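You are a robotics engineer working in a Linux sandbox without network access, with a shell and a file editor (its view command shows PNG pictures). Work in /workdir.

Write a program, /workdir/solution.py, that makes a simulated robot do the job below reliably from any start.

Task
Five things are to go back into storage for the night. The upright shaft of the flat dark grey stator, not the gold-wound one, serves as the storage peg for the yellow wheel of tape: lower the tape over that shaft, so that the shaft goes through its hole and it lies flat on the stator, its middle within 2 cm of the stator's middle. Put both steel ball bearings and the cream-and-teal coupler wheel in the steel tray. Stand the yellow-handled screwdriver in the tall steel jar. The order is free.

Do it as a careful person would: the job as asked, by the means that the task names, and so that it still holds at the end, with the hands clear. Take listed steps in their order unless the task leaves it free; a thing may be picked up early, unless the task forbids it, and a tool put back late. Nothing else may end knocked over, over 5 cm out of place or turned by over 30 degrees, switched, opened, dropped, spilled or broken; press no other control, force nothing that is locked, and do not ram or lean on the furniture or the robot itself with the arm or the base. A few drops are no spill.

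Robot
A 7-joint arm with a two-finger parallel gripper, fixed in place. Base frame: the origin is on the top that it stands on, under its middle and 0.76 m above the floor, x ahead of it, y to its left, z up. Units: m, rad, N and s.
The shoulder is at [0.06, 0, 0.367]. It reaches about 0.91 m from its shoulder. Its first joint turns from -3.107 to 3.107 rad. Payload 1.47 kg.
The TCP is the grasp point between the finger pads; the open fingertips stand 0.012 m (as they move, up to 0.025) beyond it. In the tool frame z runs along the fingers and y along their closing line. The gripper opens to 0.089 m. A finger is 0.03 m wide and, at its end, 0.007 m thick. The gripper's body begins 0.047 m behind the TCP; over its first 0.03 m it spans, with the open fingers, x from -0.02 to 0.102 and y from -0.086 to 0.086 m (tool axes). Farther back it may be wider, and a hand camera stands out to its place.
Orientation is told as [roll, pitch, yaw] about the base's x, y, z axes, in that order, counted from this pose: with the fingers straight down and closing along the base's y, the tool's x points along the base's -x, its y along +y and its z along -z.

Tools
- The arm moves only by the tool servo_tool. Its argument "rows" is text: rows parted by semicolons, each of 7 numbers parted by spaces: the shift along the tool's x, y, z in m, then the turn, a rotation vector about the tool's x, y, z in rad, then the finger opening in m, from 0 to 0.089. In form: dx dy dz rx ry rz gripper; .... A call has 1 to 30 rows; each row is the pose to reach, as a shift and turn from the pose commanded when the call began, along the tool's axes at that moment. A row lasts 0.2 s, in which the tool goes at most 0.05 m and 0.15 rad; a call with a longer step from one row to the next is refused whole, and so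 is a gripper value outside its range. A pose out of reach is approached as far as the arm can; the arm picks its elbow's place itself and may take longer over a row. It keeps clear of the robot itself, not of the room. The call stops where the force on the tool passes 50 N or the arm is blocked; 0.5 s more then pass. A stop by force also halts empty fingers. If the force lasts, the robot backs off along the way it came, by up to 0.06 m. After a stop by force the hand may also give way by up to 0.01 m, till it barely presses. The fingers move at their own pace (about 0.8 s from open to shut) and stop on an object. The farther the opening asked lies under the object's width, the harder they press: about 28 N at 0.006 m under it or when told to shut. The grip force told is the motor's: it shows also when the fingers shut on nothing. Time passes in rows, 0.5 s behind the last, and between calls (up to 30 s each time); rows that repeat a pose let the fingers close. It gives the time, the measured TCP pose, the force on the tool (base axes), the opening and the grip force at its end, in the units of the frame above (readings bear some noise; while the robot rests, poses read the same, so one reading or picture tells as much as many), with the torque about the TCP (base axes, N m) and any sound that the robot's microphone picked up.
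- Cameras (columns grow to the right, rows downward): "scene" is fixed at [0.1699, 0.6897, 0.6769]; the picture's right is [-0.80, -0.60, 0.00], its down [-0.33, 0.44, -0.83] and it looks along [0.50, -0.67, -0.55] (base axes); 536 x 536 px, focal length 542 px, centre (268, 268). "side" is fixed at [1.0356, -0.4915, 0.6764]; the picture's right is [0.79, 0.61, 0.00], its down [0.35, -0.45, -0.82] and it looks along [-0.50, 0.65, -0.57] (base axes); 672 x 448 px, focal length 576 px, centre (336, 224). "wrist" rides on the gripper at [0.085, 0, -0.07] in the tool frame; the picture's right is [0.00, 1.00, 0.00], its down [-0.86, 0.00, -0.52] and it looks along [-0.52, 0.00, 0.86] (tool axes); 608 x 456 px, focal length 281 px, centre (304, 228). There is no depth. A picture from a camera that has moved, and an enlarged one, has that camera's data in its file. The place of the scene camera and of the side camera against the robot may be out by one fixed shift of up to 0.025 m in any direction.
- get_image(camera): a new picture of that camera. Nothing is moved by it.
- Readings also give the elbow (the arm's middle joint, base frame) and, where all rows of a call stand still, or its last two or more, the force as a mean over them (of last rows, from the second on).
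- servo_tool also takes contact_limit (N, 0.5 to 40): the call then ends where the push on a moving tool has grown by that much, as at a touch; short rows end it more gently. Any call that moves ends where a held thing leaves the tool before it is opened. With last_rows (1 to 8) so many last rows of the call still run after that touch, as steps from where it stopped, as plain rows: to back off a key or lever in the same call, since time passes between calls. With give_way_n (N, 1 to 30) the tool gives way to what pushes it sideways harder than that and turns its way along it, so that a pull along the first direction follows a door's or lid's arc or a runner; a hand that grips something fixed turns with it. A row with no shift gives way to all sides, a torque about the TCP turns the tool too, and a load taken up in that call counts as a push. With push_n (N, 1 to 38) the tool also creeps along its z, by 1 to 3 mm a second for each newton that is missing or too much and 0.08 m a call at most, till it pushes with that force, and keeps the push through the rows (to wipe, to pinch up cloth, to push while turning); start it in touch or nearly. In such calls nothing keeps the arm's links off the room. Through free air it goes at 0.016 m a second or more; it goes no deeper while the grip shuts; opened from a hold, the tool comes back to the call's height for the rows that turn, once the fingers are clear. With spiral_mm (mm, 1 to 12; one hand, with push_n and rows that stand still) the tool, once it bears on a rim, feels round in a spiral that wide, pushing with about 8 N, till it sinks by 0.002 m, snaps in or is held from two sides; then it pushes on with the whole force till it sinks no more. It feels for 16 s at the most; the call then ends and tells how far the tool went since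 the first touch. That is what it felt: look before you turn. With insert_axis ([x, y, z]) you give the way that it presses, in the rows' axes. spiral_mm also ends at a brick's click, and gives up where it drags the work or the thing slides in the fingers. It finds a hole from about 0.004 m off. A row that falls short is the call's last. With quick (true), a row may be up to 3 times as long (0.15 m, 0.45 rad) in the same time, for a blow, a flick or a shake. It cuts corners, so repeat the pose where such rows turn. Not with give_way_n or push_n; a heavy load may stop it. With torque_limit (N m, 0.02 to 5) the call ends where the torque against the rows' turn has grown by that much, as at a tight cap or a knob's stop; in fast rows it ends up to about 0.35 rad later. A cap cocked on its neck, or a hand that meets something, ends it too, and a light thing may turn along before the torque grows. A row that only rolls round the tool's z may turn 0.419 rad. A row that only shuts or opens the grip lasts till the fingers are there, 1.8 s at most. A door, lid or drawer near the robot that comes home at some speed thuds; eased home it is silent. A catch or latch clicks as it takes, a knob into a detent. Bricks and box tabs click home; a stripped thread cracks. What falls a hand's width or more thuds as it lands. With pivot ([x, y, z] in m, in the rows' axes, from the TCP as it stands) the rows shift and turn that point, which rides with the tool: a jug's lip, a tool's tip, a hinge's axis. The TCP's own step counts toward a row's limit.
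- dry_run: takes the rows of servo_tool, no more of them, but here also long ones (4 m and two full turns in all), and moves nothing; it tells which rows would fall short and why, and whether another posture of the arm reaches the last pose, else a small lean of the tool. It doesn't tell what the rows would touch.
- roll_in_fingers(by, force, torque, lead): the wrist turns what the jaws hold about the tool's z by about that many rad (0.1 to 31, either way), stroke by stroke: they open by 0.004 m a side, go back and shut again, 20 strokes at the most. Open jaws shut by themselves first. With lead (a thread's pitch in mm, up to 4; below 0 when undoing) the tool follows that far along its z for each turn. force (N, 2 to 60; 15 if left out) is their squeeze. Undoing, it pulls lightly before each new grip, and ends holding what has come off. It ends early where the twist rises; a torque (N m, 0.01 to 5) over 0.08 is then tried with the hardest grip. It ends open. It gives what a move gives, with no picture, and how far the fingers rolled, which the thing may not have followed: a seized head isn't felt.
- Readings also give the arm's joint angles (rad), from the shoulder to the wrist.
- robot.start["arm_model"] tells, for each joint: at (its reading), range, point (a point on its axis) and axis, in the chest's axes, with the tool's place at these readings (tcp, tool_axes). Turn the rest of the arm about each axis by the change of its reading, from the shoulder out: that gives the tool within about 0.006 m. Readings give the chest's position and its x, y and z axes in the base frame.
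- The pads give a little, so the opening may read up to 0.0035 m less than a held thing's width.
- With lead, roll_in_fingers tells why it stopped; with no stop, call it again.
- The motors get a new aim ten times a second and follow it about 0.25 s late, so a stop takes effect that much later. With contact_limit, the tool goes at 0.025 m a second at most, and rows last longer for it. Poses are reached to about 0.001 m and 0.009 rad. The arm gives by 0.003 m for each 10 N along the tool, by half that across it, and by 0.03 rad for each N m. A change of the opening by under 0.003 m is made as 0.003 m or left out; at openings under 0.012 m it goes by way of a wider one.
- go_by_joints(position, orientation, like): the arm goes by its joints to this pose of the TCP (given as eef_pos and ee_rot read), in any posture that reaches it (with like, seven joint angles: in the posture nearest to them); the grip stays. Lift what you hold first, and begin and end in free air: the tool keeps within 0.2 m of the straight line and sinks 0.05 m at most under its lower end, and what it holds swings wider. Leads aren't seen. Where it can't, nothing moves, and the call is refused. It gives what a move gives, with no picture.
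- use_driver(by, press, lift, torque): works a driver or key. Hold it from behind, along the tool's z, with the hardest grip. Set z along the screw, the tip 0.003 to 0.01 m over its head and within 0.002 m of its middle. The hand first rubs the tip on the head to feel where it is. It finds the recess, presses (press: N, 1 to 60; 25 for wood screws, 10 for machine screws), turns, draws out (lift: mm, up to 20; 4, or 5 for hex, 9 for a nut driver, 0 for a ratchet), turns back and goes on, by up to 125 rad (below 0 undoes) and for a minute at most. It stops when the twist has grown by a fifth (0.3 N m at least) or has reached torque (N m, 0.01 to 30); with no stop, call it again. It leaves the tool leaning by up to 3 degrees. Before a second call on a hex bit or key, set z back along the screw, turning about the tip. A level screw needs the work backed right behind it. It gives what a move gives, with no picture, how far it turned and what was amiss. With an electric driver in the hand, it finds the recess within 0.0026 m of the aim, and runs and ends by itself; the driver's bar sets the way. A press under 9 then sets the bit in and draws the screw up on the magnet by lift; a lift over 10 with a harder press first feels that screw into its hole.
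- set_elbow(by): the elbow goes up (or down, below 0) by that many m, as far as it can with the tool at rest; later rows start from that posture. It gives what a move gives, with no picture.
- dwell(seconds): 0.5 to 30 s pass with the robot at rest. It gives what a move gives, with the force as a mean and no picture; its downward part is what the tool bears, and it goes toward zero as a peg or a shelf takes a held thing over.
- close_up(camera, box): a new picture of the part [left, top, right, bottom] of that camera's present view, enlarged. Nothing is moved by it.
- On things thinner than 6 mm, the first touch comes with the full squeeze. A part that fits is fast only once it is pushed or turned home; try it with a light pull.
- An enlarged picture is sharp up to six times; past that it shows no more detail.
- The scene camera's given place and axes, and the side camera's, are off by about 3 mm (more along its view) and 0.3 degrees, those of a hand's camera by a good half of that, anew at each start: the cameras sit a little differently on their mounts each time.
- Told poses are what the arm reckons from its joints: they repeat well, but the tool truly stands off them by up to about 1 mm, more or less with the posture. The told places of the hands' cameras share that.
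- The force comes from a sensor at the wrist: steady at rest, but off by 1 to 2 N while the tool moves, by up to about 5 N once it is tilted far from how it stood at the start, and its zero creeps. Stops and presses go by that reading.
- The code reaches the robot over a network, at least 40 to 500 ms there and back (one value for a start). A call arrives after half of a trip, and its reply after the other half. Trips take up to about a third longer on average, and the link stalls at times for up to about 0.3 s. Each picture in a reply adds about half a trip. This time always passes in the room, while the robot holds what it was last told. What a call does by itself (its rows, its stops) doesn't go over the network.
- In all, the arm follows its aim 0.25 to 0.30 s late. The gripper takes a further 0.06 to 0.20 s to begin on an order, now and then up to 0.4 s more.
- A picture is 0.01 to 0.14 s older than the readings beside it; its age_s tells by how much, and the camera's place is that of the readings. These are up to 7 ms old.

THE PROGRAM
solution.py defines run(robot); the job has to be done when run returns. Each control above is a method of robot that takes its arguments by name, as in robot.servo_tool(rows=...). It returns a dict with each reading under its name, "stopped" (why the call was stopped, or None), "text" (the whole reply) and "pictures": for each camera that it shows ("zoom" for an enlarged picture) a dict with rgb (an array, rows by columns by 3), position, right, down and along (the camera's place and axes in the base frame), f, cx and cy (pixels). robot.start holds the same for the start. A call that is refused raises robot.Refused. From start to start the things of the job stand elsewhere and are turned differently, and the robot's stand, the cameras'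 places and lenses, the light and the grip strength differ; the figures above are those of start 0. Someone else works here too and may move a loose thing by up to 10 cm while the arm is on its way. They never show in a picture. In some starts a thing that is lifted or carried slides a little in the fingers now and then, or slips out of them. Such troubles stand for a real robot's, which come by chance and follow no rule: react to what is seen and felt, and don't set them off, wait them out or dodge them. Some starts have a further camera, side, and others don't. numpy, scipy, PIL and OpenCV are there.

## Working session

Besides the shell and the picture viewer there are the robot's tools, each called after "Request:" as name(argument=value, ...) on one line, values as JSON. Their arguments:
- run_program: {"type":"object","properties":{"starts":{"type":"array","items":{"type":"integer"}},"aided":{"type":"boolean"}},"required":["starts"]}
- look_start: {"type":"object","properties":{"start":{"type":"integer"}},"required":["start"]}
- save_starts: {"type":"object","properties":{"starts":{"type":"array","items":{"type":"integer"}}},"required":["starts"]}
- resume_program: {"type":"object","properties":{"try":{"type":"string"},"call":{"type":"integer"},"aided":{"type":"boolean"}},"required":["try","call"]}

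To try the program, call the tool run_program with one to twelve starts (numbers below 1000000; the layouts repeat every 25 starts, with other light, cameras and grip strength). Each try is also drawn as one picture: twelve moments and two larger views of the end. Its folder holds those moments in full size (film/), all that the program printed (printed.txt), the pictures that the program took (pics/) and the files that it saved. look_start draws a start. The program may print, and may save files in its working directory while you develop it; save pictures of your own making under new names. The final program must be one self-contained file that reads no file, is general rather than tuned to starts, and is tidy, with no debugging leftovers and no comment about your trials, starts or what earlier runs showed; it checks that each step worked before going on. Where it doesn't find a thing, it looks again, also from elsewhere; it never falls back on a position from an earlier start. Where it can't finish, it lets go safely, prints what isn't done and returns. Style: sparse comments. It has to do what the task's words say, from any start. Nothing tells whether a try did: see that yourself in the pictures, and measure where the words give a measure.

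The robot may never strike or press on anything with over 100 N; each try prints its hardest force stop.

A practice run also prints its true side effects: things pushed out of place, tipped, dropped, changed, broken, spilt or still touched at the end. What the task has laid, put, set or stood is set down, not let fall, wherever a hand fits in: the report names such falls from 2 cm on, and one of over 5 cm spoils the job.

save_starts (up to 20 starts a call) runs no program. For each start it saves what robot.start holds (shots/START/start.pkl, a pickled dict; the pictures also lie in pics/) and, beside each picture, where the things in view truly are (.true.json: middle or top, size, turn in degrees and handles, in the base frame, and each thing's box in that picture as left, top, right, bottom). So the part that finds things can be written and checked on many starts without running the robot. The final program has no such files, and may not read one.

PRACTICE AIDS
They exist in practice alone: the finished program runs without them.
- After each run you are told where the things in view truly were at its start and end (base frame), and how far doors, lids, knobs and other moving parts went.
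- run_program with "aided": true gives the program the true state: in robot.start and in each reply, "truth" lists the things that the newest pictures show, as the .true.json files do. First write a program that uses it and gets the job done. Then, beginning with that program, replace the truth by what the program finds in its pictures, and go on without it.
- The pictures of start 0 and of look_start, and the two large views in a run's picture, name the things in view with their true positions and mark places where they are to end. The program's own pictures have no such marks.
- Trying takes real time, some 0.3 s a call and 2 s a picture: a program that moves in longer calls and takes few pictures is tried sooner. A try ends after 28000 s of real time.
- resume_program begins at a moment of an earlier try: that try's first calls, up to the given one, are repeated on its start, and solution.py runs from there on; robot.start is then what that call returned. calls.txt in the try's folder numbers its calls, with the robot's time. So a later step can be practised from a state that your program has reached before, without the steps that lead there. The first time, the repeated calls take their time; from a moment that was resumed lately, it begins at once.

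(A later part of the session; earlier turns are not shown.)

View /workdir/v/a.png

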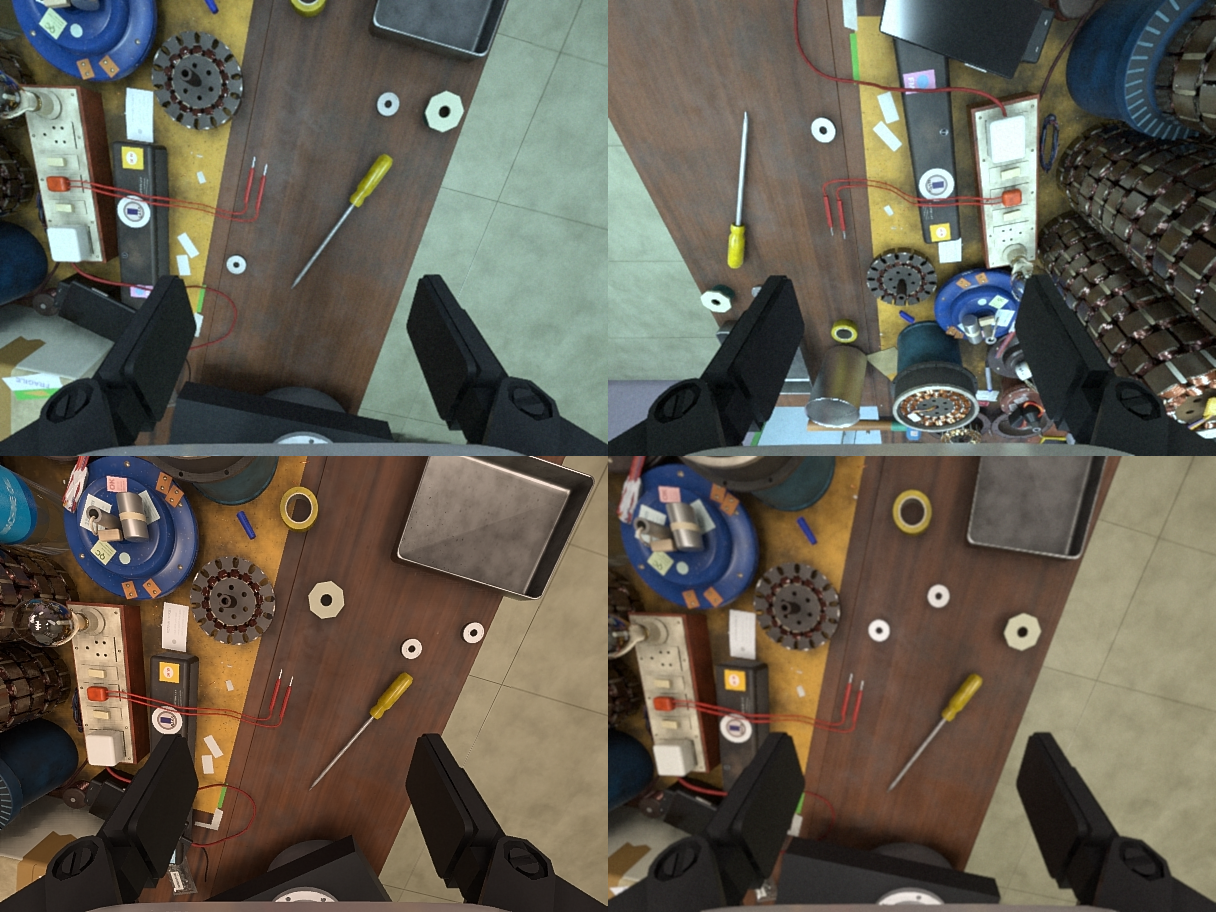

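```bash
cd /workdir; ls; ls runs | tail -30; cat src/b_see.py
```

```text
dev
pics
runs
shots
solution.py
src
start0
v
021_start61
021_start62
021_start63
022_start11
022_start5
022_start6
023_start64
023_start65
023_start66
023_start67
023_start68
023_start69
023_start70
023_start71
023_start72
023_start73
023_start74
023_start75
024_start10085
024_start1076
024_start11086
024_start12087
024_start2077
024_start3078
024_start4079
024_start5080
024_start6081
024_start7082
024_start8083
024_start9084

# ---------------------------------------------------------------- seeing

class Picture:
    """A camera picture in log colours, with a mask of what the hand does not hide."""

    def __init__(self, data, hidden=()):
        self.position = np.asarray(data["position"], float)
        lens = np.array([[data["f"], 0, data["cx"] - 0.5], [0, data["f"], data["cy"] - 0.5], [0, 0, 1]])
        self.matrix = lens @ np.array([data["right"], data["down"], data["along"]])
        self.focal = data["f"]
        self.log = np.log(np.asarray(data["rgb"], np.float32) + 12)
        self.free = np.ones(self.log.shape[:2], np.float32)
        for corners in hidden:
            self.free[self.mask(corners)] = 0

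    def mask(self, corners):
        """The pixels that a convex body covers."""
        hull = cv2.convexHull(self.project(corners).round().astype(np.int32))
        return cv2.fillConvexPoly(np.zeros(self.free.shape, np.uint8), hull, 1) > 0

    def project(self, points):
        p = (np.asarray(points) - self.position) @ self.matrix.T
        return p[..., :2] / np.maximum(p[..., 2:], 1e-3)

    def sample(self, channel, points):
        uv = self.project(points)
        return map_coordinates(channel, [uv[..., 1], uv[..., 0]], order=1, mode="constant")

    def shows(self, points):
        return self.sample(self.free, points) > 0.99


def yellowness(log):
    return 2.5 * log[..., 1] - log[..., 2] - 1.5 * log[..., 0]


def circle(radius):
    """An outline: rows of x, y and the direction of the outward normal."""
    a = np.linspace(0, 2 * np.pi, 160, endpoint=False)
    return np.c_[radius * unit(a), a]


def band(inner, outer):
    return np.concatenate([circle(r)[:, :2] for r in np.linspace(inner, outer, 8)])


def edge(start, end):
    """A straight outline whose normal points to the right of its way."""
    way = np.subtract(end, start)
    points = np.linspace(start, end, int(np.hypot(*way) / 0.001) + 2)
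    return np.c_[points, np.full(len(points), np.arctan2(-way[0], way[1]))]


def rails(x0, x1, half):
    return np.r_[edge((x0, -half), (x1, -half)), edge((x1, half), (x0, half))]


def box_outline(hx, hy, corner):
    return np.r_[rails(corner - hx, hx - corner, hy),
                 edge((hx, corner - hy), (hx, hy - corner)), edge((-hx, hy - corner), (-hx, corner - hy))]


class Plan:
    """A picture redrawn from straight above, true to scale at height z."""

    def __init__(self, picture, z, middle, half, cell):
        n = int(half / cell)
        self.cell, self.origin = cell, np.asarray(middle[:2]) - n * cell
        warp = picture.matrix @ np.array([[cell, 0, 0], [0, cell, 0], np.r_[self.origin, z] - picture.position]).T
        pixel = dist(np.r_[middle[:2], z], picture.position) / picture.focal
        log = cv2.GaussianBlur(picture.log, (0, 0), 0.45 * cell / pixel) if cell > pixel else picture.log
        size, flags = (2 * n + 1,) * 2, cv2.WARP_INVERSE_MAP | cv2.INTER_LINEAR
        self.log = cv2.warpPerspective(log, warp, size, flags=flags, borderMode=cv2.BORDER_REPLICATE)
        steps = np.arange(size[0])
        ahead = warp[2, 0] * steps + warp[2, 1] * steps[:, None] + warp[2, 2] > 0.02
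        self.seen = ((cv2.warpPerspective(picture.free, warp, size, flags=flags) > 0.99) & ahead).astype(np.float32)
        self.blur = float(np.clip(0.6 * pixel / cell, 1.0, 2.0))

    @staticmethod
    def correlate(image, kernel):
        return cv2.filter2D(image, -1, kernel.astype(np.float32), borderType=cv2.BORDER_CONSTANT)

    def kernel(self, points, weights):
        k = int(np.abs(points).max() / self.cell) + 2
        at = points / self.cell + k
        low = np.floor(at).astype(int)
        out = np.zeros((2 * k + 1, 2 * k + 1))
        for step in product((0, 1), repeat=2):
            share = np.prod(1 - np.abs(at - low - step), axis=1)
            np.add.at(out, (low[:, 1] + step[1], low[:, 0] + step[0]), share * weights / len(points))
        return out

    def mean(self, image, points, least=0.9):
        """Mean of the image over the visible points, at every place; fades where too few are visible."""
        kernel = self.kernel(points, 1.0)
        seen = self.seen if image.ndim == 2 else self.seen[..., None]
        share = self.correlate(self.seen, kernel)
        return self.correlate(image * seen, kernel) / np.maximum(share, least).reshape(seen.shape)

    def colour(self, inner, outer):
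        """Mean red-over-green and green-over-blue of a ring about every place."""
        mean = self.mean(self.log, band(inner, outer), 0.2)
        return mean[..., 0] - mean[..., 1], mean[..., 1] - mean[..., 2]

    def spread(self, channel, points):
        mean = self.mean(channel, points, 0.2)
        return np.sqrt(np.maximum(self.mean(channel * channel, points, 0.2) - mean * mean, 0))

    def gradient(self, channel):
        smooth = cv2.GaussianBlur(channel, (0, 0), self.blur)
        return cv2.Sobel(smooth, -1, 1, 0) / 8, cv2.Sobel(smooth, -1, 0, 1) / 8

    def slopes(self, channel):
        """Unit vectors that point to the lower values of a channel."""
        gx, gy = self.gradient(channel)
        scale = -self.seen / np.sqrt(gx * gx + gy * gy + (0.03 / self.blur) ** 2)
        return gx * scale, gy * scale, 1

    def edges(self):
        """Edge directions at doubled angle, so that it doesn't matter which side is brighter."""
        gx, gy = self.gradient(self.log)
        a, b, power = (cv2.GaussianBlur(v.mean(2), (0, 0), 0.8 * self.blur)
                       for v in (gx * gx - gy * gy, 2 * gx * gy, gx * gx + gy * gy))
        scale = self.seen / (power + (0.025 / self.blur) ** 2)
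        return a * scale, b * scale, 2

    def match(self, field, outline, angle=0.0, least=0.9):
        """How well the field agrees with an outline's normals, from -1 to 1, at every place."""
        fx, fy, order = field
        points, normals = turn2(outline[:, :2], angle), order * (outline[:, 2] + angle)
        total = (self.correlate(fx, self.kernel(points, np.cos(normals)))
                 + self.correlate(fy, self.kernel(points, np.sin(normals))))
        return total / np.maximum(self.correlate(self.seen, self.kernel(points, 1.0)), least)

    def peaks(self, score, least, apart):
        score = score.copy()
        k = max(2, int(0.003 / self.cell))
        while True:
            row, col = np.unravel_index(score.argmax(), score.shape)
            best = float(score[row, col])
            if best < least:
                return
            rows, cols = np.mgrid[max(row - k, 0):min(row + k + 1, score.shape[0]),
                                  max(col - k, 0):min(col + k + 1, score.shape[1])]
            weight = np.maximum(score[rows, cols] - 0.93 * best, 0)
            at = np.array([(cols * weight).sum(), (rows * weight).sum()]) / weight.sum()
            yield best, self.origin + at * self.cell, (row, col)
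            cv2.circle(score, (int(col), int(row)), int(apart / self.cell), 0, -1)


def greyness(plan, inner, outer, limit):
    tint = np.abs(np.diff(cv2.GaussianBlur(plan.log, (0, 0), 1.0), axis=2)).max(2)
    return ramp(plan.mean(tint, band(inner, outer), 0.2), limit + 0.1, limit)


def score_bearing(plan, _):
    slopes = plan.slopes(plan.log[..., 2])
    rim = np.maximum(plan.match(slopes, circle(0.0155)), plan.match(plan.edges(), circle(0.0155)))
    yield np.minimum(rim, -plan.match(slopes, circle(0.0058))) * greyness(plan, 0.0085, 0.013, 0.15)


def score_coupler(plan, _):
    slopes = plan.slopes(plan.log[..., 1])
    rim = np.maximum(plan.match(slopes, circle(0.0253)), 1.15 * plan.match(plan.edges(), circle(0.0253)))
    red, green = plan.colour(0.012, 0.021)
    cream = ramp(np.abs(red), 0.22, 0.12) * ramp(np.abs(green - 0.1), 0.26, 0.18)
    plain = ramp(plan.spread(plan.log[..., 1], band(0.012, 0.021)), 0.22, 0.12)
    yield np.minimum(rim, -plan.match(slopes, circle(0.0087))) * cream * plain


def score_tape(plan, _):
    slopes = plan.slopes(plan.log[..., 1])
    rim = np.maximum(plan.match(slopes, circle(0.0257)), plan.match(plan.edges(), circle(0.0257)))
    red, green = plan.colour(0.0205, 0.024)
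    yield np.minimum(rim, -plan.match(slopes, circle(0.0172))) * ramp(green - red, 0.08, 0.2)


def score_stator(plan, _):
    """The flat stator has 14 dark slots in a grey ring."""
    points, blue = band(0.048, 0.057), plan.log[..., 2]
    mean, spread = plan.mean(blue, points, 0.2), plan.spread(blue, points) + 0.03
    share = np.maximum(plan.correlate(plan.seen, plan.kernel(points, 1.0)), 0.7)
    waves = []
    for weights in unit(14 * np.arctan2(points[:, 1], points[:, 0])).T:
        kernel = plan.kernel(points, weights)
        waves.append(plan.correlate(blue * plan.seen, kernel) - mean * plan.correlate(plan.seen, kernel))
    grey = greyness(plan, 0.048, 0.057, 0.3) * greyness(plan, 0.012, 0.028, 0.3)
    yield 2 * np.hypot(*waves) / share / spread * grey


def score_jar(plan, _):
    yield 1.1 * plan.match(plan.edges(), circle(0.0545), least=0.7) * greyness(plan, 0.01, 0.046, 0.18)


def score_stand(plan, _):
    """The gold-wound stator on its stand: copper coils inside a bright rim."""
    slopes = plan.slopes(plan.log[..., 1])
    rim = plan.match(slopes, circle(0.077), least=0.55) - plan.match(slopes, circle(0.069), least=0.55)
    yield 0.55 * rim * ramp(plan.colour(0.036, 0.057)[0], 0.15, 0.25)


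def score_tray(plan, angles):
    edges, outline = plan.edges(), box_outline(*TRAY_HALF, 0.012)
    grey = greyness(plan, 0.01, 0.06, 0.16)
    for angle in angles:
        yield 1.05 * plan.match(edges, outline, angle, least=0.6) * grey


def score_handle(plan, angles):
    yellow = yellowness(plan.log)
    slopes, gate = plan.slopes(yellow), ramp(plan.mean(yellow, band(0.002, 0.007)), 0.12, 0.28)
    outline = np.r_[rails(-0.041, 0.018, 0.0113), rails(0.026, 0.043, 0.0095),
                    edge((-0.045, 0.008), (-0.045, -0.008)), edge((0.045, -0.008), (0.045, 0.008))]
    for angle in angles:
        yield plan.match(slopes, outline, angle) * gate


def score_driver(plan, angles):
    edges, blade = plan.edges(), rails(0.05, 0.19, BLADE_RADIUS)
    for angle, handle in zip(angles, score_handle(plan, angles)):
        yield handle * (0.6 + 0.4 * plan.match(edges, blade, angle, least=0.15))


# For each kind: its scorer, the plan's cell size, the shape's extent and the least score.
FINDERS = {"bearing": (score_bearing, 0.001, 0.02, 0.84), "coupler": (score_coupler, 0.0015, 0.03, 0.68),
           "tape": (score_tape, 0.0012, 0.03, 0.8), "stator": (score_stator, 0.0015, 0.065, 0.72),
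           "jar": (score_jar, 0.002, 0.06, 0.76), "stand": (score_stand, 0.003, 0.085, 0.65),
           "tray": (score_tray, 0.0015, 0.14, 0.8), "driver": (score_driver, 0.0015, 0.2, 0.8)}
# Shapes that are not round are first searched coarsely, over half a turn.
ROUGH = {"tray": (score_tray, 0.004, 0.14, 0.65), "driver": (score_handle, 0.003, 0.05, 0.65)}


def search(picture, kind, finder, middle, half, base, angles=(0.0,), ease=1.0):
    scorer, cell, extent, least = finder
    plan = Plan(picture, base + TOP[kind], middle, half + extent, cell)
    maps = np.array(list(scorer(plan, angles)))
    return [Thing(kind, xy, angles[maps[:, row, col].argmax()], score, base, picture.position)
            for score, xy, (row, col) in plan.peaks(maps.max(0), ease * least, 0.03)
            if np.abs(xy - middle[:2]).max() <= half]


def find(picture, kind, middle, half, base=0.0, ease=1.0):
    """All things of a kind within `half` of `middle` that stand at height `base`, the best first."""
    if kind not in ROUGH:
        return search(picture, kind, FINDERS[kind], middle, half, base, ease=ease)
    found = []
    for rough in search(picture, kind, ROUGH[kind], middle, half, base, np.arange(0, np.pi, 0.08))[:3]:
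        angles = rough.angle + np.linspace(-0.07, 0.07, 11)
        if kind == "driver":
            angles = np.r_[angles, angles + np.pi]
        found += search(picture, kind, FINDERS[kind], rough.xy, 0.015, base, angles)[:1]
    return sorted(found, key=lambda thing: -thing.score)


def find_in_place(picture, thing):
    """A thing where it is expected; less proof is asked for there, and least against the tray's shiny floor."""
    ease = 0.56 if thing.base == TRAY_FLOOR else 0.85
    angles = thing.angle + (np.linspace(-0.06, 0.06, 9) if thing.kind in ROUGH else np.zeros(1))
    return search(picture, thing.kind, FINDERS[thing.kind], thing.xy, 0.012, thing.base, angles, ease)[:1]


def find_standing(pictures, jar):
    """The driver in the jar: a yellow bar over the rim, at the same place in two pictures."""
    backs, angles = np.array(list(product(np.arange(0, 0.045, 0.007), np.arange(0, 2 * np.pi, 0.04)))).T
    toward = np.c_[unit(angles), np.zeros(len(angles))]
    tips = np.r_[jar.xy, JAR_FLOOR] - backs[:, None] * toward
    ways = normed(np.r_[jar.xy, jar.top] + (JAR_MOUTH - BLADE_RADIUS) * toward - tips)
    spines = tips + np.linspace(NECK + 0.015, DRIVER_LENGTH - 0.01, 7)[:, None, None] * ways
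    votes = []
    for picture in pictures:
        yellow, side = yellowness(picture.log), 0.021 * normed(np.cross(ways, spines - picture.position))
        beside = np.maximum(picture.sample(yellow, spines + side), picture.sample(yellow, spines - side))
        votes.append((ramp(picture.sample(yellow, spines) - beside, 0.1, 0.3) * picture.shows(spines)).mean(0))
    score = np.sort(votes, axis=0)[-2:].sum(0) / 2
    best = score.argmax()
    middle = spines[3, best]
    return [Thing("driver", middle[:2], angles[best] + np.pi, 1.0, middle[2])] if score[best] > 0.75 else []


def find_edgewise(pictures, earlier, vacated, kind, middle):
    """Discs on their edge: short bars of their colour where none of the earlier pictures shows it."""
    def colour(plan):
        channel = yellowness(plan.log) if kind == "tape" else plan.log[..., 1] - plan.log[..., 0]
        return np.where(plan.seen > 0, channel, -9)

    radius, change = RADIUS[kind], {"bearing": 0.13, "tape": 0.35, "coupler": 0.3}[kind]
    now, then = ([Plan(view, 1.5 * radius, middle, 0.45, 0.002) for view in views] for views in (pictures, earlier))
    before, grid = np.max([colour(plan) for plan in then], axis=0), now[0]
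    bench = float(np.median(before[before > -9]))
    for thing in vacated:
        col, row = ((thing.xy - grid.origin) / grid.cell).astype(int).tolist()
        cv2.circle(before, (col, row), int(1.6 * RADIUS[thing.kind] / grid.cell), bench, -1)
    fresh = sum(ramp(colour(plan) - before, 0.4 * change, change) for plan in now) * (before > -9)
    fresh /= np.maximum(sum(plan.seen for plan in now), 2)
    bar = np.array(list(product(np.linspace(-0.4, 0.4, 9) * TOP[kind], np.linspace(-0.8, 0.8, 25) * radius)))
    angles = np.arange(0, np.pi, 0.13)
    maps = np.array([grid.correlate(fresh, grid.kernel(turn2(bar, angle), 1.0)) for angle in angles])
    score = maps.max(0) - grid.correlate(fresh, grid.kernel(band(1.2 * radius, 1.8 * radius), 1.0))
    return [Thing(kind, xy, angles[maps[:, row, col].argmax()], best, edgewise=True)
            for best, xy, (row, col) in grid.peaks(score, 0.35 if kind == "tape" else 0.6, 0.03)]


def fit_tape(pictures, guess):
    """The tape's pose at which most of its surface shows yellow. A flat guess stands unless that is clearly better."""
    spokes, flat = np.c_[unit(np.arange(16) * np.pi / 8), np.zeros(16)], np.tile(UP, (16, 1))
    skin = np.concatenate([radius * spokes + way * height * flat
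                           for radius, height in ((0.025, 0.007), (0.0225, 0.009)) for way in (-1, 1)])
    normals = np.concatenate([spokes, spokes, -flat, flat])
    yellows = [cv2.GaussianBlur(ramp(yellowness(picture.log), 0.3, 0.6), (0, 0), 1.0) for picture in pictures]

    def axes(poses):
        return Rotation.from_rotvec(np.c_[poses[:, 3:], np.zeros(len(poses))]).inv().as_matrix()

    def cover(poses):
        points, outward = skin @ axes(poses) + poses[:, None, :3], normals @ axes(poses)
        shown = [(((view.position - points) * outward).sum(-1) > 0.05) & view.shows(points) for view in pictures]
        yellow = [view.sample(channel, points) for view, channel in zip(pictures, yellows)]
        return np.multiply(yellow, shown).sum((0, 2)) / np.maximum(np.sum(shown, (0, 2)), 50)

    dice = np.random.default_rng(0)
    best = start = np.array([[*guess.xy, (guess.base + guess.top) / 2, 0, 0]])
    for spread in np.outer(0.78 ** np.arange(14), (0.012, 0.012, 0.018, 0.9, 0.9)):
        poses = np.r_[best, dice.normal(dice.choice(best, 500), spread)]
        best = poses[np.argsort(-cover(poses))[:25]]
    score, centre, axis = cover(best)[0], best[0, :3], axes(best)[0, 2]
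    x, y, z = axis * np.sign(axis[2])
    say("fit", guess, best[0], float(score), float(cover(start)[0]), axis)
    if not guess.edgewise and (z > 0.9 or score < max(0.6, cover(start)[0] + 0.25)):
        return guess
    base = max(centre[2] - RADIUS["tape"], 0.0)
    return Thing("tape", centre[:2], np.arctan2(y, x), score if z < 0.95 else 0.0, base, edgewise=True)


def steel_below(picture, jar):
    """Whether what shows of the jar's mouth between the fingers is the grey of its inside."""
    grey = greyness(Plan(picture, jar.top, jar.xy, 0.05, 0.002), 0.01, 0.04, 0.18)
    say("steel", float(grey[len(grey) // 2, len(grey) // 2]))
    return grey[len(grey) // 2, len(grey) // 2] > 0.3


def flats_angle(picture, coupler):
    """The direction of one of the flats of the coupler's eight-sided top."""
    a = np.linspace(0, 2 * np.pi, 96, endpoint=False)
    rings = [np.c_[coupler.xy + r * unit(a), np.full(len(a), coupler.top)] for r in (0.0248, 0.0256, 0.0264)]
    colours = np.array([[picture.sample(picture.log[..., c], ring) for c in range(3)] for ring in rings])
    inside = np.c_[coupler.xy + 0.018 * unit(a), np.full(len(a), coupler.top)]
    cream = np.array([np.median(picture.sample(picture.log[..., c], inside)) for c in range(3)])
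    off = np.tanh(np.abs(colours - cream[:, None]).sum(1) / 0.5).mean(0)
    return float(np.angle((off * np.exp(8j * a)).sum()) / 8)


def clutter_points(picture, middle):
    """Places near `middle` that look neither like the wooden top nor like the yellow mat."""
    plan = Plan(picture, 0.004, middle, 0.07, 0.002)
    red, green = plan.log[..., 0] - plan.log[..., 1], plan.log[..., 1] - plan.log[..., 2]
    bare = (red > 0.07) & (red < 0.5) & (green > 0.0)
    rows, cols = np.nonzero(~bare & (plan.seen > 0))
    return plan.origin + np.c_[cols, rows] * plan.cell
```

```bash
cd /workdir; cat src/a_head.py; cat dev/ua.py dev/lg.py dev/t16.py dev/build.sh
```

```text
"""Night storage: tape over the stator's shaft, bearings and coupler in the tray, screwdriver in the jar."""

from collections import Counter
from contextlib import suppress
from dataclasses import dataclass, replace
from itertools import product

import cv2
import numpy as np
from scipy.ndimage import map_coordinates
from scipy.spatial.transform import Rotation

SHOULDER = np.array([0.06, 0.0, 0.367])
UP = np.array([0.0, 0.0, 1.0])
OPEN = 0.089

# Sizes of the things, in m.
TOP = {"bearing": 0.010, "coupler": 0.026, "tape": 0.018, "driver": 0.011,
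       "stator": 0.025, "tray": 0.035, "jar": 0.122, "stand": 0.142}
RADIUS = {"bearing": 0.0158, "coupler": 0.0255, "tape": 0.0257, "driver": 0.0115,
          "stator": 0.062, "jar": 0.055, "stand": 0.078}
TRAY_HALF = np.array([0.109, 0.079])
TRAY_FLOOR = 0.004
SHAFT_TOP, SHAFT_RADIUS = 0.067, 0.008
JAR_MOUTH, JAR_FOOT, JAR_FLOOR = 0.049, 0.044, 0.003
DRIVER_LENGTH, NECK, HANDLE_MIDDLE, BLADE_RADIUS = 0.269, 0.179, 0.224, 0.0033


class Trouble(Exception):
    """A step did not work; the bench has to be looked at again."""


@dataclass(eq=False)
class Thing:
    """A thing as seen from `eye`. The driver's xy is its handle's middle and its angle points to the tip."""
    kind: str
    xy: np.ndarray
    angle: float = 0.0
    score: float = 1.0
    base: float = 0.0
    eye: np.ndarray = None
    edgewise: bool = False

    @property
    def top(self):
        return self.base + (2 * RADIUS[self.kind] if self.edgewise else TOP[self.kind])

    @property
    def standing(self):
        return self.kind == "driver" and self.base > TOP["jar"]


def wrap(angle):
    return (angle + np.pi) % (2 * np.pi) - np.pi


def unit(angle):
    return np.stack([np.cos(angle), np.sin(angle)], -1)


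def normed(vector):
    return vector / np.linalg.norm(vector, axis=-1, keepdims=True)


def turn2(points, angle):
    c, s = np.cos(angle), np.sin(angle)
    return np.asarray(points) @ np.array([[c, s], [-s, c]])


def dist(a, b):
    return float(np.linalg.norm(np.asarray(a) - b))


def azimuth(point):
    return np.arctan2(point[1] - SHOULDER[1], point[0] - SHOULDER[0])


def ramp(x, zero, one):
    return np.clip((x - zero) / (one - zero), 0, 1)

# pictures of unaided runs
from lg import *
import json
def upics(run,cam='wrist'):
    for f in sorted(glob.glob(f'/workdir/runs/{run}/pics/*{cam}.png')):
        d=json.load(open(f[:-4]+'.json')); d['rgb']=cv2.imread(f)[...,::-1].copy(); yield f.split('/')[-1],d
import sys,glob,pickle,cv2,numpy as np,importlib.util
sys.path.insert(0,'/workdir')
ns={'say':lambda *a:None,'__name__':'lg'}
exec(''.join(open('/workdir/src/'+f).read() for f in ('a_head.py','b_see.py','c_arm.py','d_job.py')),ns)
globals().update(ns)
NM={'bearing':'ball bearing','coupler':'mixer coupler','tape':'insulating tape roll','driver':'yellow screwdriver','stator':'half-stripped stator','tray':'steel parts tray','jar':'steel mixer jar','stand':'rotor shell'}
def axes_of(st): return Rotation.from_euler('xyz',st['ee_rot']).as_matrix()@np.diag([-1.,1,-1])
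def entries(pat,cam='wrist'):
    for d in sorted(glob.glob('/workdir/runs/'+pat)):
        try: L=pickle.load(open(d+'/log.pkl','rb'))
        except Exception: continue
        for e in L:
            if e['cam']==cam and e.get('truth') is not None:
                e['run']=d.split('/')[-1].replace('start',''); yield e
def pic_of(e,hidden=()):
    p=dict(e['pic']); p['rgb']=cv2.imdecode(p['rgb'],1); st=e['state']; A=axes_of(st)
    return Picture(p,[h@A.T+st['eef_pos'] for h in hand_shadow(st['finger_gap'])+list(hidden)] if e['cam']=='wrist' else ())
def truths(e,kind): return [t for t in e['truth'] if t['name']==NM[kind]]
def old_surveys():
    for f in sorted(glob.glob('/workdir/runs/00[56]_*/log.pkl')):
        log=pickle.load(open(f,'rb'))
        T={}
        for e in log:
            for t in e[2]: T[(t['name'],tuple(np.round(t['centre'],2)))]=t
        for i,e in enumerate(log):
            if e[0]=='wrist' and i>=3:
                p=dict(e[1]); A=np.array([p['right'],p['down'],p['along']]).T@np.array([[0,1,0],[-0.857,0,-0.515],[-0.515,0,0.857]])
                tcp=np.array(p['position'])-A@[0.085,0,-0.07]
                ee=Rotation.from_matrix(A@np.diag([-1.,1,-1])).as_euler('xyz'); p['rgb']=cv2.imencode('.png',np.asarray(p['rgb']))[1]
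                yield dict(run=f.split('/')[-2].replace('start',''),n=i,cam='wrist',pic=p,truth=list(T.values()),state=dict(eef_pos=tcp,ee_rot=ee,finger_gap=0.089))
from ua import *
run,kind=sys.argv[1],sys.argv[2]; xy=np.array([float(sys.argv[3]),float(sys.argv[4])]); ims=[]
for name,d in list(upics(run))[1:13]:
    P=Picture(d); c=np.r_[xy,TOP[kind]]
    uv=P.project(c); r=0.05*P.focal/dist(c,P.position)
    o=cv2.warpAffine(d['rgb'][...,::-1],np.array([[r/120,0,uv[0]-r],[0,r/120,uv[1]-r]]),(240,240),flags=cv2.WARP_INVERSE_MAP|cv2.INTER_CUBIC); cv2.putText(o,name[:3],(3,14),0,0.5,(0,0,255),1); ims.append(o)
    plan=Plan(P,TOP[kind],xy,0.04,0.0015); sl=plan.slopes(plan.log[...,1])
    rim=np.maximum(plan.match(sl,circle(0.0253)),1.15*plan.match(plan.edges(),circle(0.0253))); hole=-plan.match(sl,circle(0.0087))
    red,green=plan.colour(0.012,0.021); sp=plan.spread(plan.log[...,1],band(0.012,0.021)); s=next(score_coupler(plan,0))
    i=np.unravel_index(np.minimum(rim,hole).argmax(),rim.shape)
    print(name,'rim %.2f hole %.2f red %.3f green %.3f spread %.3f score %.2f'%(rim[i],hole[i],red[i],green[i],sp[i],s.max()),np.exp(plan.mean(plan.log,band(0.012,0.021),0.2)[i])-12)
cv2.imwrite('../v/a.png',np.vstack([np.hstack(ims[i:i+6]) for i in (0,6)]))
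#!/bin/bash
cd /workdir
cat src/a_head.py src/b_see.py src/c_arm.py src/d_job.py > solution.py
if [ "$1" = final ]; then sed -i -E '/^\s*say\(/d' solution.py; else cat dev/debug.py >> solution.py; fi
case "$1" in sab*) cat dev/$1.py >> solution.py;; esac
python3 -c "import solution" && rm -rf __pycache__
```

```bash
cd /workdir; cat src/c_arm.py
```

```text
# ---------------------------------------------------------------- the hand and its room
# A pose is x, y, z, heading, tilt, spin. With no tilt the fingers point down and the hand camera stands out
# toward the heading; tilt swings the fingers toward the heading; spin rolls the hand about its own axis.

def frame(pose):
    return Rotation.from_euler("ZYZ", [pose[3], -pose[4], -pose[5]]).as_matrix() @ np.diag([1.0, -1.0, -1.0])


def pose_at(point, heading, tilt=0.0, spin=0.0):
    """The heading is kept within half a turn of straight outward, where the last joint has its range."""
    outward = azimuth(point)
    return np.r_[point, outward + wrap(heading - outward), tilt, spin]


def tilted_pose(point, axes):
    heading, tilt, spin = Rotation.from_matrix(axes @ np.diag([1.0, -1.0, -1.0])).as_euler("ZYZ")
    return pose_at(point, heading + np.pi, tilt, wrap(np.pi - spin))


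def raised(pose, by):
    return pose + [0, 0, by, 0, 0, 0]


def to_world(pose, points):
    return np.asarray(points) @ frame(pose).T + pose[:3]


def to_tool(pose, points):
    return (np.asarray(points) - pose[:3]) @ frame(pose)


def stretch(pose):
    """How far the wrist's centre is from the shoulder; the arm is straight at 0.649."""
    along = frame(pose)[:, 2]
    way = pose[:3] - 0.2467 * along - SHOULDER
    return np.hypot(way @ along, dist(way, (way @ along) * along) - 0.076)


def in_reach(pose):
    return 0.19 < stretch(pose) < 0.636


def fingertip(opening):
    """How far the fingertips stand beyond the TCP: they swing on 55 mm links."""
    return np.sqrt(0.055 ** 2 - (opening / 2 - 0.009) ** 2) - 0.030


def hand_boxes(opening):
    tip, inner = fingertip(opening), opening / 2
    boxes = [((-0.022, 0.022), (-0.052, 0.052), (-0.09, -0.047)), ((-0.04, 0.04), (-0.052, 0.052), (-0.16, -0.09)),
             ((-0.057, -0.025), (-0.02, 0.02), (-0.11, -0.068)), ((0.04, 0.105), (-0.015, 0.015), (-0.11, -0.06)),
             ((-0.046, 0.046), (-0.046, 0.046), (-0.29, -0.16))]
    for side, (thick, back, front) in product((-1, 1), ((0.007, 0.018, 0.0), (0.014, 0.04, 0.018),
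                                                        (0.03, 0.056, 0.04), (0.043, 0.085, 0.056))):
        boxes.append(((-0.015, 0.015), (side * inner, side * (inner + thick)), (tip - back, tip - front)))
    return boxes


def hand_points(opening):
    """Points on the hand's surface in the tool frame, closer together on the fingers."""
    points = []
    for box in hand_boxes(opening):
        step = 0.011 if box[2][1] > -0.04 else 0.025
        spans = [np.linspace(a, b, int(abs(b - a) / step) + 2) for a, b in box]
        points += [p for p in product(*spans) if any(v in ends for v, ends in zip(p, box))]
    return np.array(points)


def hand_shadow(opening):
    """Corners of the parts of the hand that its camera sees, in the tool frame."""
    boxes = hand_boxes(opening)
    grow = np.array([[-1, 1], [-1, 1], [-1, 1]]) * 0.001
    return [np.array(list(product(*(np.sort(box) + grow)))) for box in boxes[:1] + boxes[5:]]


def block(xy, radius, top, half=(0.0, 0.0), angle=0.0):
    """An obstacle standing on the bench: a box with rounded corners."""
    return np.r_[xy, angle, half, radius, top]


ROBOT_BLOCKS = [block((-0.03, 0.043), 0.003, 0.102, (0.17, 0.172)), block(SHOULDER[:2], 0.065, 0.45)]


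def blocks_of(thing):
    xy, angle = thing.xy, thing.angle
    if thing.kind == "tray":
        hx, hy = TRAY_HALF - 0.002
        return [block(xy + turn2(at, angle), 0.004, thing.top, half, angle)
                for at, half in (((0, hy), (hx, 0)), ((0, -hy), (hx, 0)), ((hx, 0), (0, hy)), ((-hx, 0), (0, hy)))]
    if thing.standing:
        return [block(xy, 0.025, thing.base + 0.05, (0.05, 0), angle)]
    if thing.kind == "driver":
        return [block(xy, RADIUS["driver"], 0.024, (0.036, 0), angle),
                block(xy + 0.134 * unit(angle), 0.004, 0.013, (0.09, 0), angle)]
    if thing.kind == "stator":
        return [block(xy, RADIUS["stator"], thing.top), block(xy, SHAFT_RADIUS, SHAFT_TOP)]
    if thing.kind == "stand":
        return [block(xy, RADIUS["stand"] + 0.003, 0.155)]
    return [block(xy, RADIUS[thing.kind], thing.top)]


def clearance(points, blocks):
    """The least distance from world points to the obstacles, up to 5 cm."""
    least = 0.05
    low, high = points.min(0), points.max(0)
    for x, y, angle, hx, hy, radius, top in blocks:
        span = np.hypot(hx, hy) + radius + least
        if low[2] > top + least or x + span < low[0] or x - span > high[0] or y + span < low[1] or y - span > high[1]:
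            continue
        local = np.maximum(np.abs(turn2(points[:, :2] - (x, y), -angle)) - (hx, hy), 0)
        beside, above = np.hypot(*local.T) - radius, points[:, 2] - top
        outside = np.hypot(np.maximum(beside, 0), np.maximum(above, 0))
        least = min(least, (outside + np.minimum(np.maximum(beside, above), 0)).min())
    return least


def between(start, end, step, turn):
    """Poses on the way from start to end, the start left out."""
    way = end - start
    count = max(1, int(np.ceil(max(np.linalg.norm(way[:3]) / step, np.abs(way[3:]).sum() / turn))))
    return [start + way * (i + 1) / count for i in range(count)]


class Arm:
    """Sends poses to the robot and keeps track of the commanded one."""

    def __init__(self, robot):
        self.robot, self.opening = robot, OPEN
        self.read(robot.start)
        self.point, self.axes = self.told_point, self.told_axes
        self.pose = pose_at(self.point, np.arctan2(self.axes[1, 0], self.axes[0, 0]))

    def read(self, reply):
        self.reply, self.gap = reply, reply["finger_gap"]
        self.told_point = np.array(reply["eef_pos"])
        self.told_axes = Rotation.from_euler("xyz", reply["ee_rot"]).as_matrix() @ np.diag([-1.0, 1.0, -1.0])

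    def rows(self, poses):
        rows = [np.r_[(pose[:3] - self.point) @ self.axes,
                      Rotation.from_matrix(self.axes.T @ frame(pose)).as_rotvec(), self.opening] for pose in poses]
        return "; ".join(" ".join(f"{value:.5f}" for value in row) for row in rows)

    def settle(self, poses):
        """Take the commanded pose from the rows, or from the readings where the arm did not get there."""
        def miss(pose):
            turn = Rotation.from_matrix(frame(pose).T @ self.told_axes).magnitude()
            return max(dist(pose[:3], self.told_point), 0.15 * turn)

        short = self.reply["stopped"] or miss(poses[-1]) > 0.004
        self.pose = (min(poses, key=miss) if short else poses[-1]).copy()
        self.point, self.axes = self.pose[:3].copy(), frame(self.pose)
        if miss(self.pose) > 0.003:
            self.axes = self.told_axes
        if self.reply["stopped"] or dist(self.point, self.told_point) > 0.0025:
            self.point = self.pose[:3] = self.told_point
        return not self.reply["stopped"] and miss(poses[-1]) < 0.008

    def follow(self, waypoints, step=0.04, **options):
        """Go through the waypoints, resting for a row at each; true if the last one was reached."""
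        start = self.pose
        poses = [] if np.allclose(self.axes, frame(start), atol=0.01) else [start]
        for waypoint in waypoints:
            leg = between(start, waypoint, step, 0.13)
            if len(leg) > 2:
                leg = [(2 * start + leg[0]) / 3] + leg[:-1] + [(leg[-2] + 2 * leg[-1]) / 3, leg[-1]]
            poses, start = poses + poses[-1:] + leg, waypoint
        while poses:
            count = 1
            while count < min(30, len(poses)) and np.abs(poses[count][3:] - self.pose[3:]).sum() < 2.9:
                count += 1
            call, poses, begun = poses[:count], poses[count:], self.pose
            try:
                self.read(self.robot.servo_tool(rows=self.rows(call), **options))
            except self.robot.Refused as refusal:
                raise Trouble(f"a move was refused ({refusal})") from refusal
            if not self.settle([begun] + call):
                return False
        return True

    def move(self, *waypoints, step=0.04):
        if not self.follow(waypoints, step):
            raise Trouble(self.reply["stopped"] or "the arm fell short")

    def feel(self, goal, force=3.0):
        """Go slowly toward a pose; true if something was touched on the way."""
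        self.follow([goal], step=0.004, contact_limit=force)
        return "force" in (self.reply["stopped"] or "")

    def grip(self, opening):
        self.opening = float(np.clip(opening, 0, OPEN))
        self.read(self.robot.servo_tool(rows=f"0 0 0 0 0 0 {self.opening:.4f}"))

    def can_reach(self, waypoints):
        poses = [pose for a, b in zip([self.pose] + waypoints, waypoints) for pose in between(a, b, 0.3, 0.8)]
        return "would fall short: row" not in self.robot.dry_run(rows=self.rows(poses[:30]))["text"]

    def jump(self, pose):
        """Go by the joints into a posture with the elbow up and the last joint mid-range."""
        orientation = Rotation.from_matrix(frame(pose) @ np.diag([-1.0, 1.0, -1.0])).as_euler("xyz")
        like = [float(azimuth(pose)), -0.3, 0.0, 1.8, 0.0, 1.0, 0.0]
        try:
            self.read(self.robot.go_by_joints(position=pose[:3].tolist(), orientation=orientation.tolist(), like=like))
        except self.robot.Refused:
            return False
        return self.settle([pose])

    def twisted(self):
        joints = self.reply["joint angles"]
        return abs(joints[2]) > 1.4 or abs(joints[4]) > 1.8

    def look(self, hidden=()):
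        data = self.robot.get_image(camera="wrist")["pictures"]["wrist"]
        parts = hand_shadow(self.gap) + list(hidden)
        return Picture(data, [part @ self.told_axes.T + self.told_point for part in parts])
```

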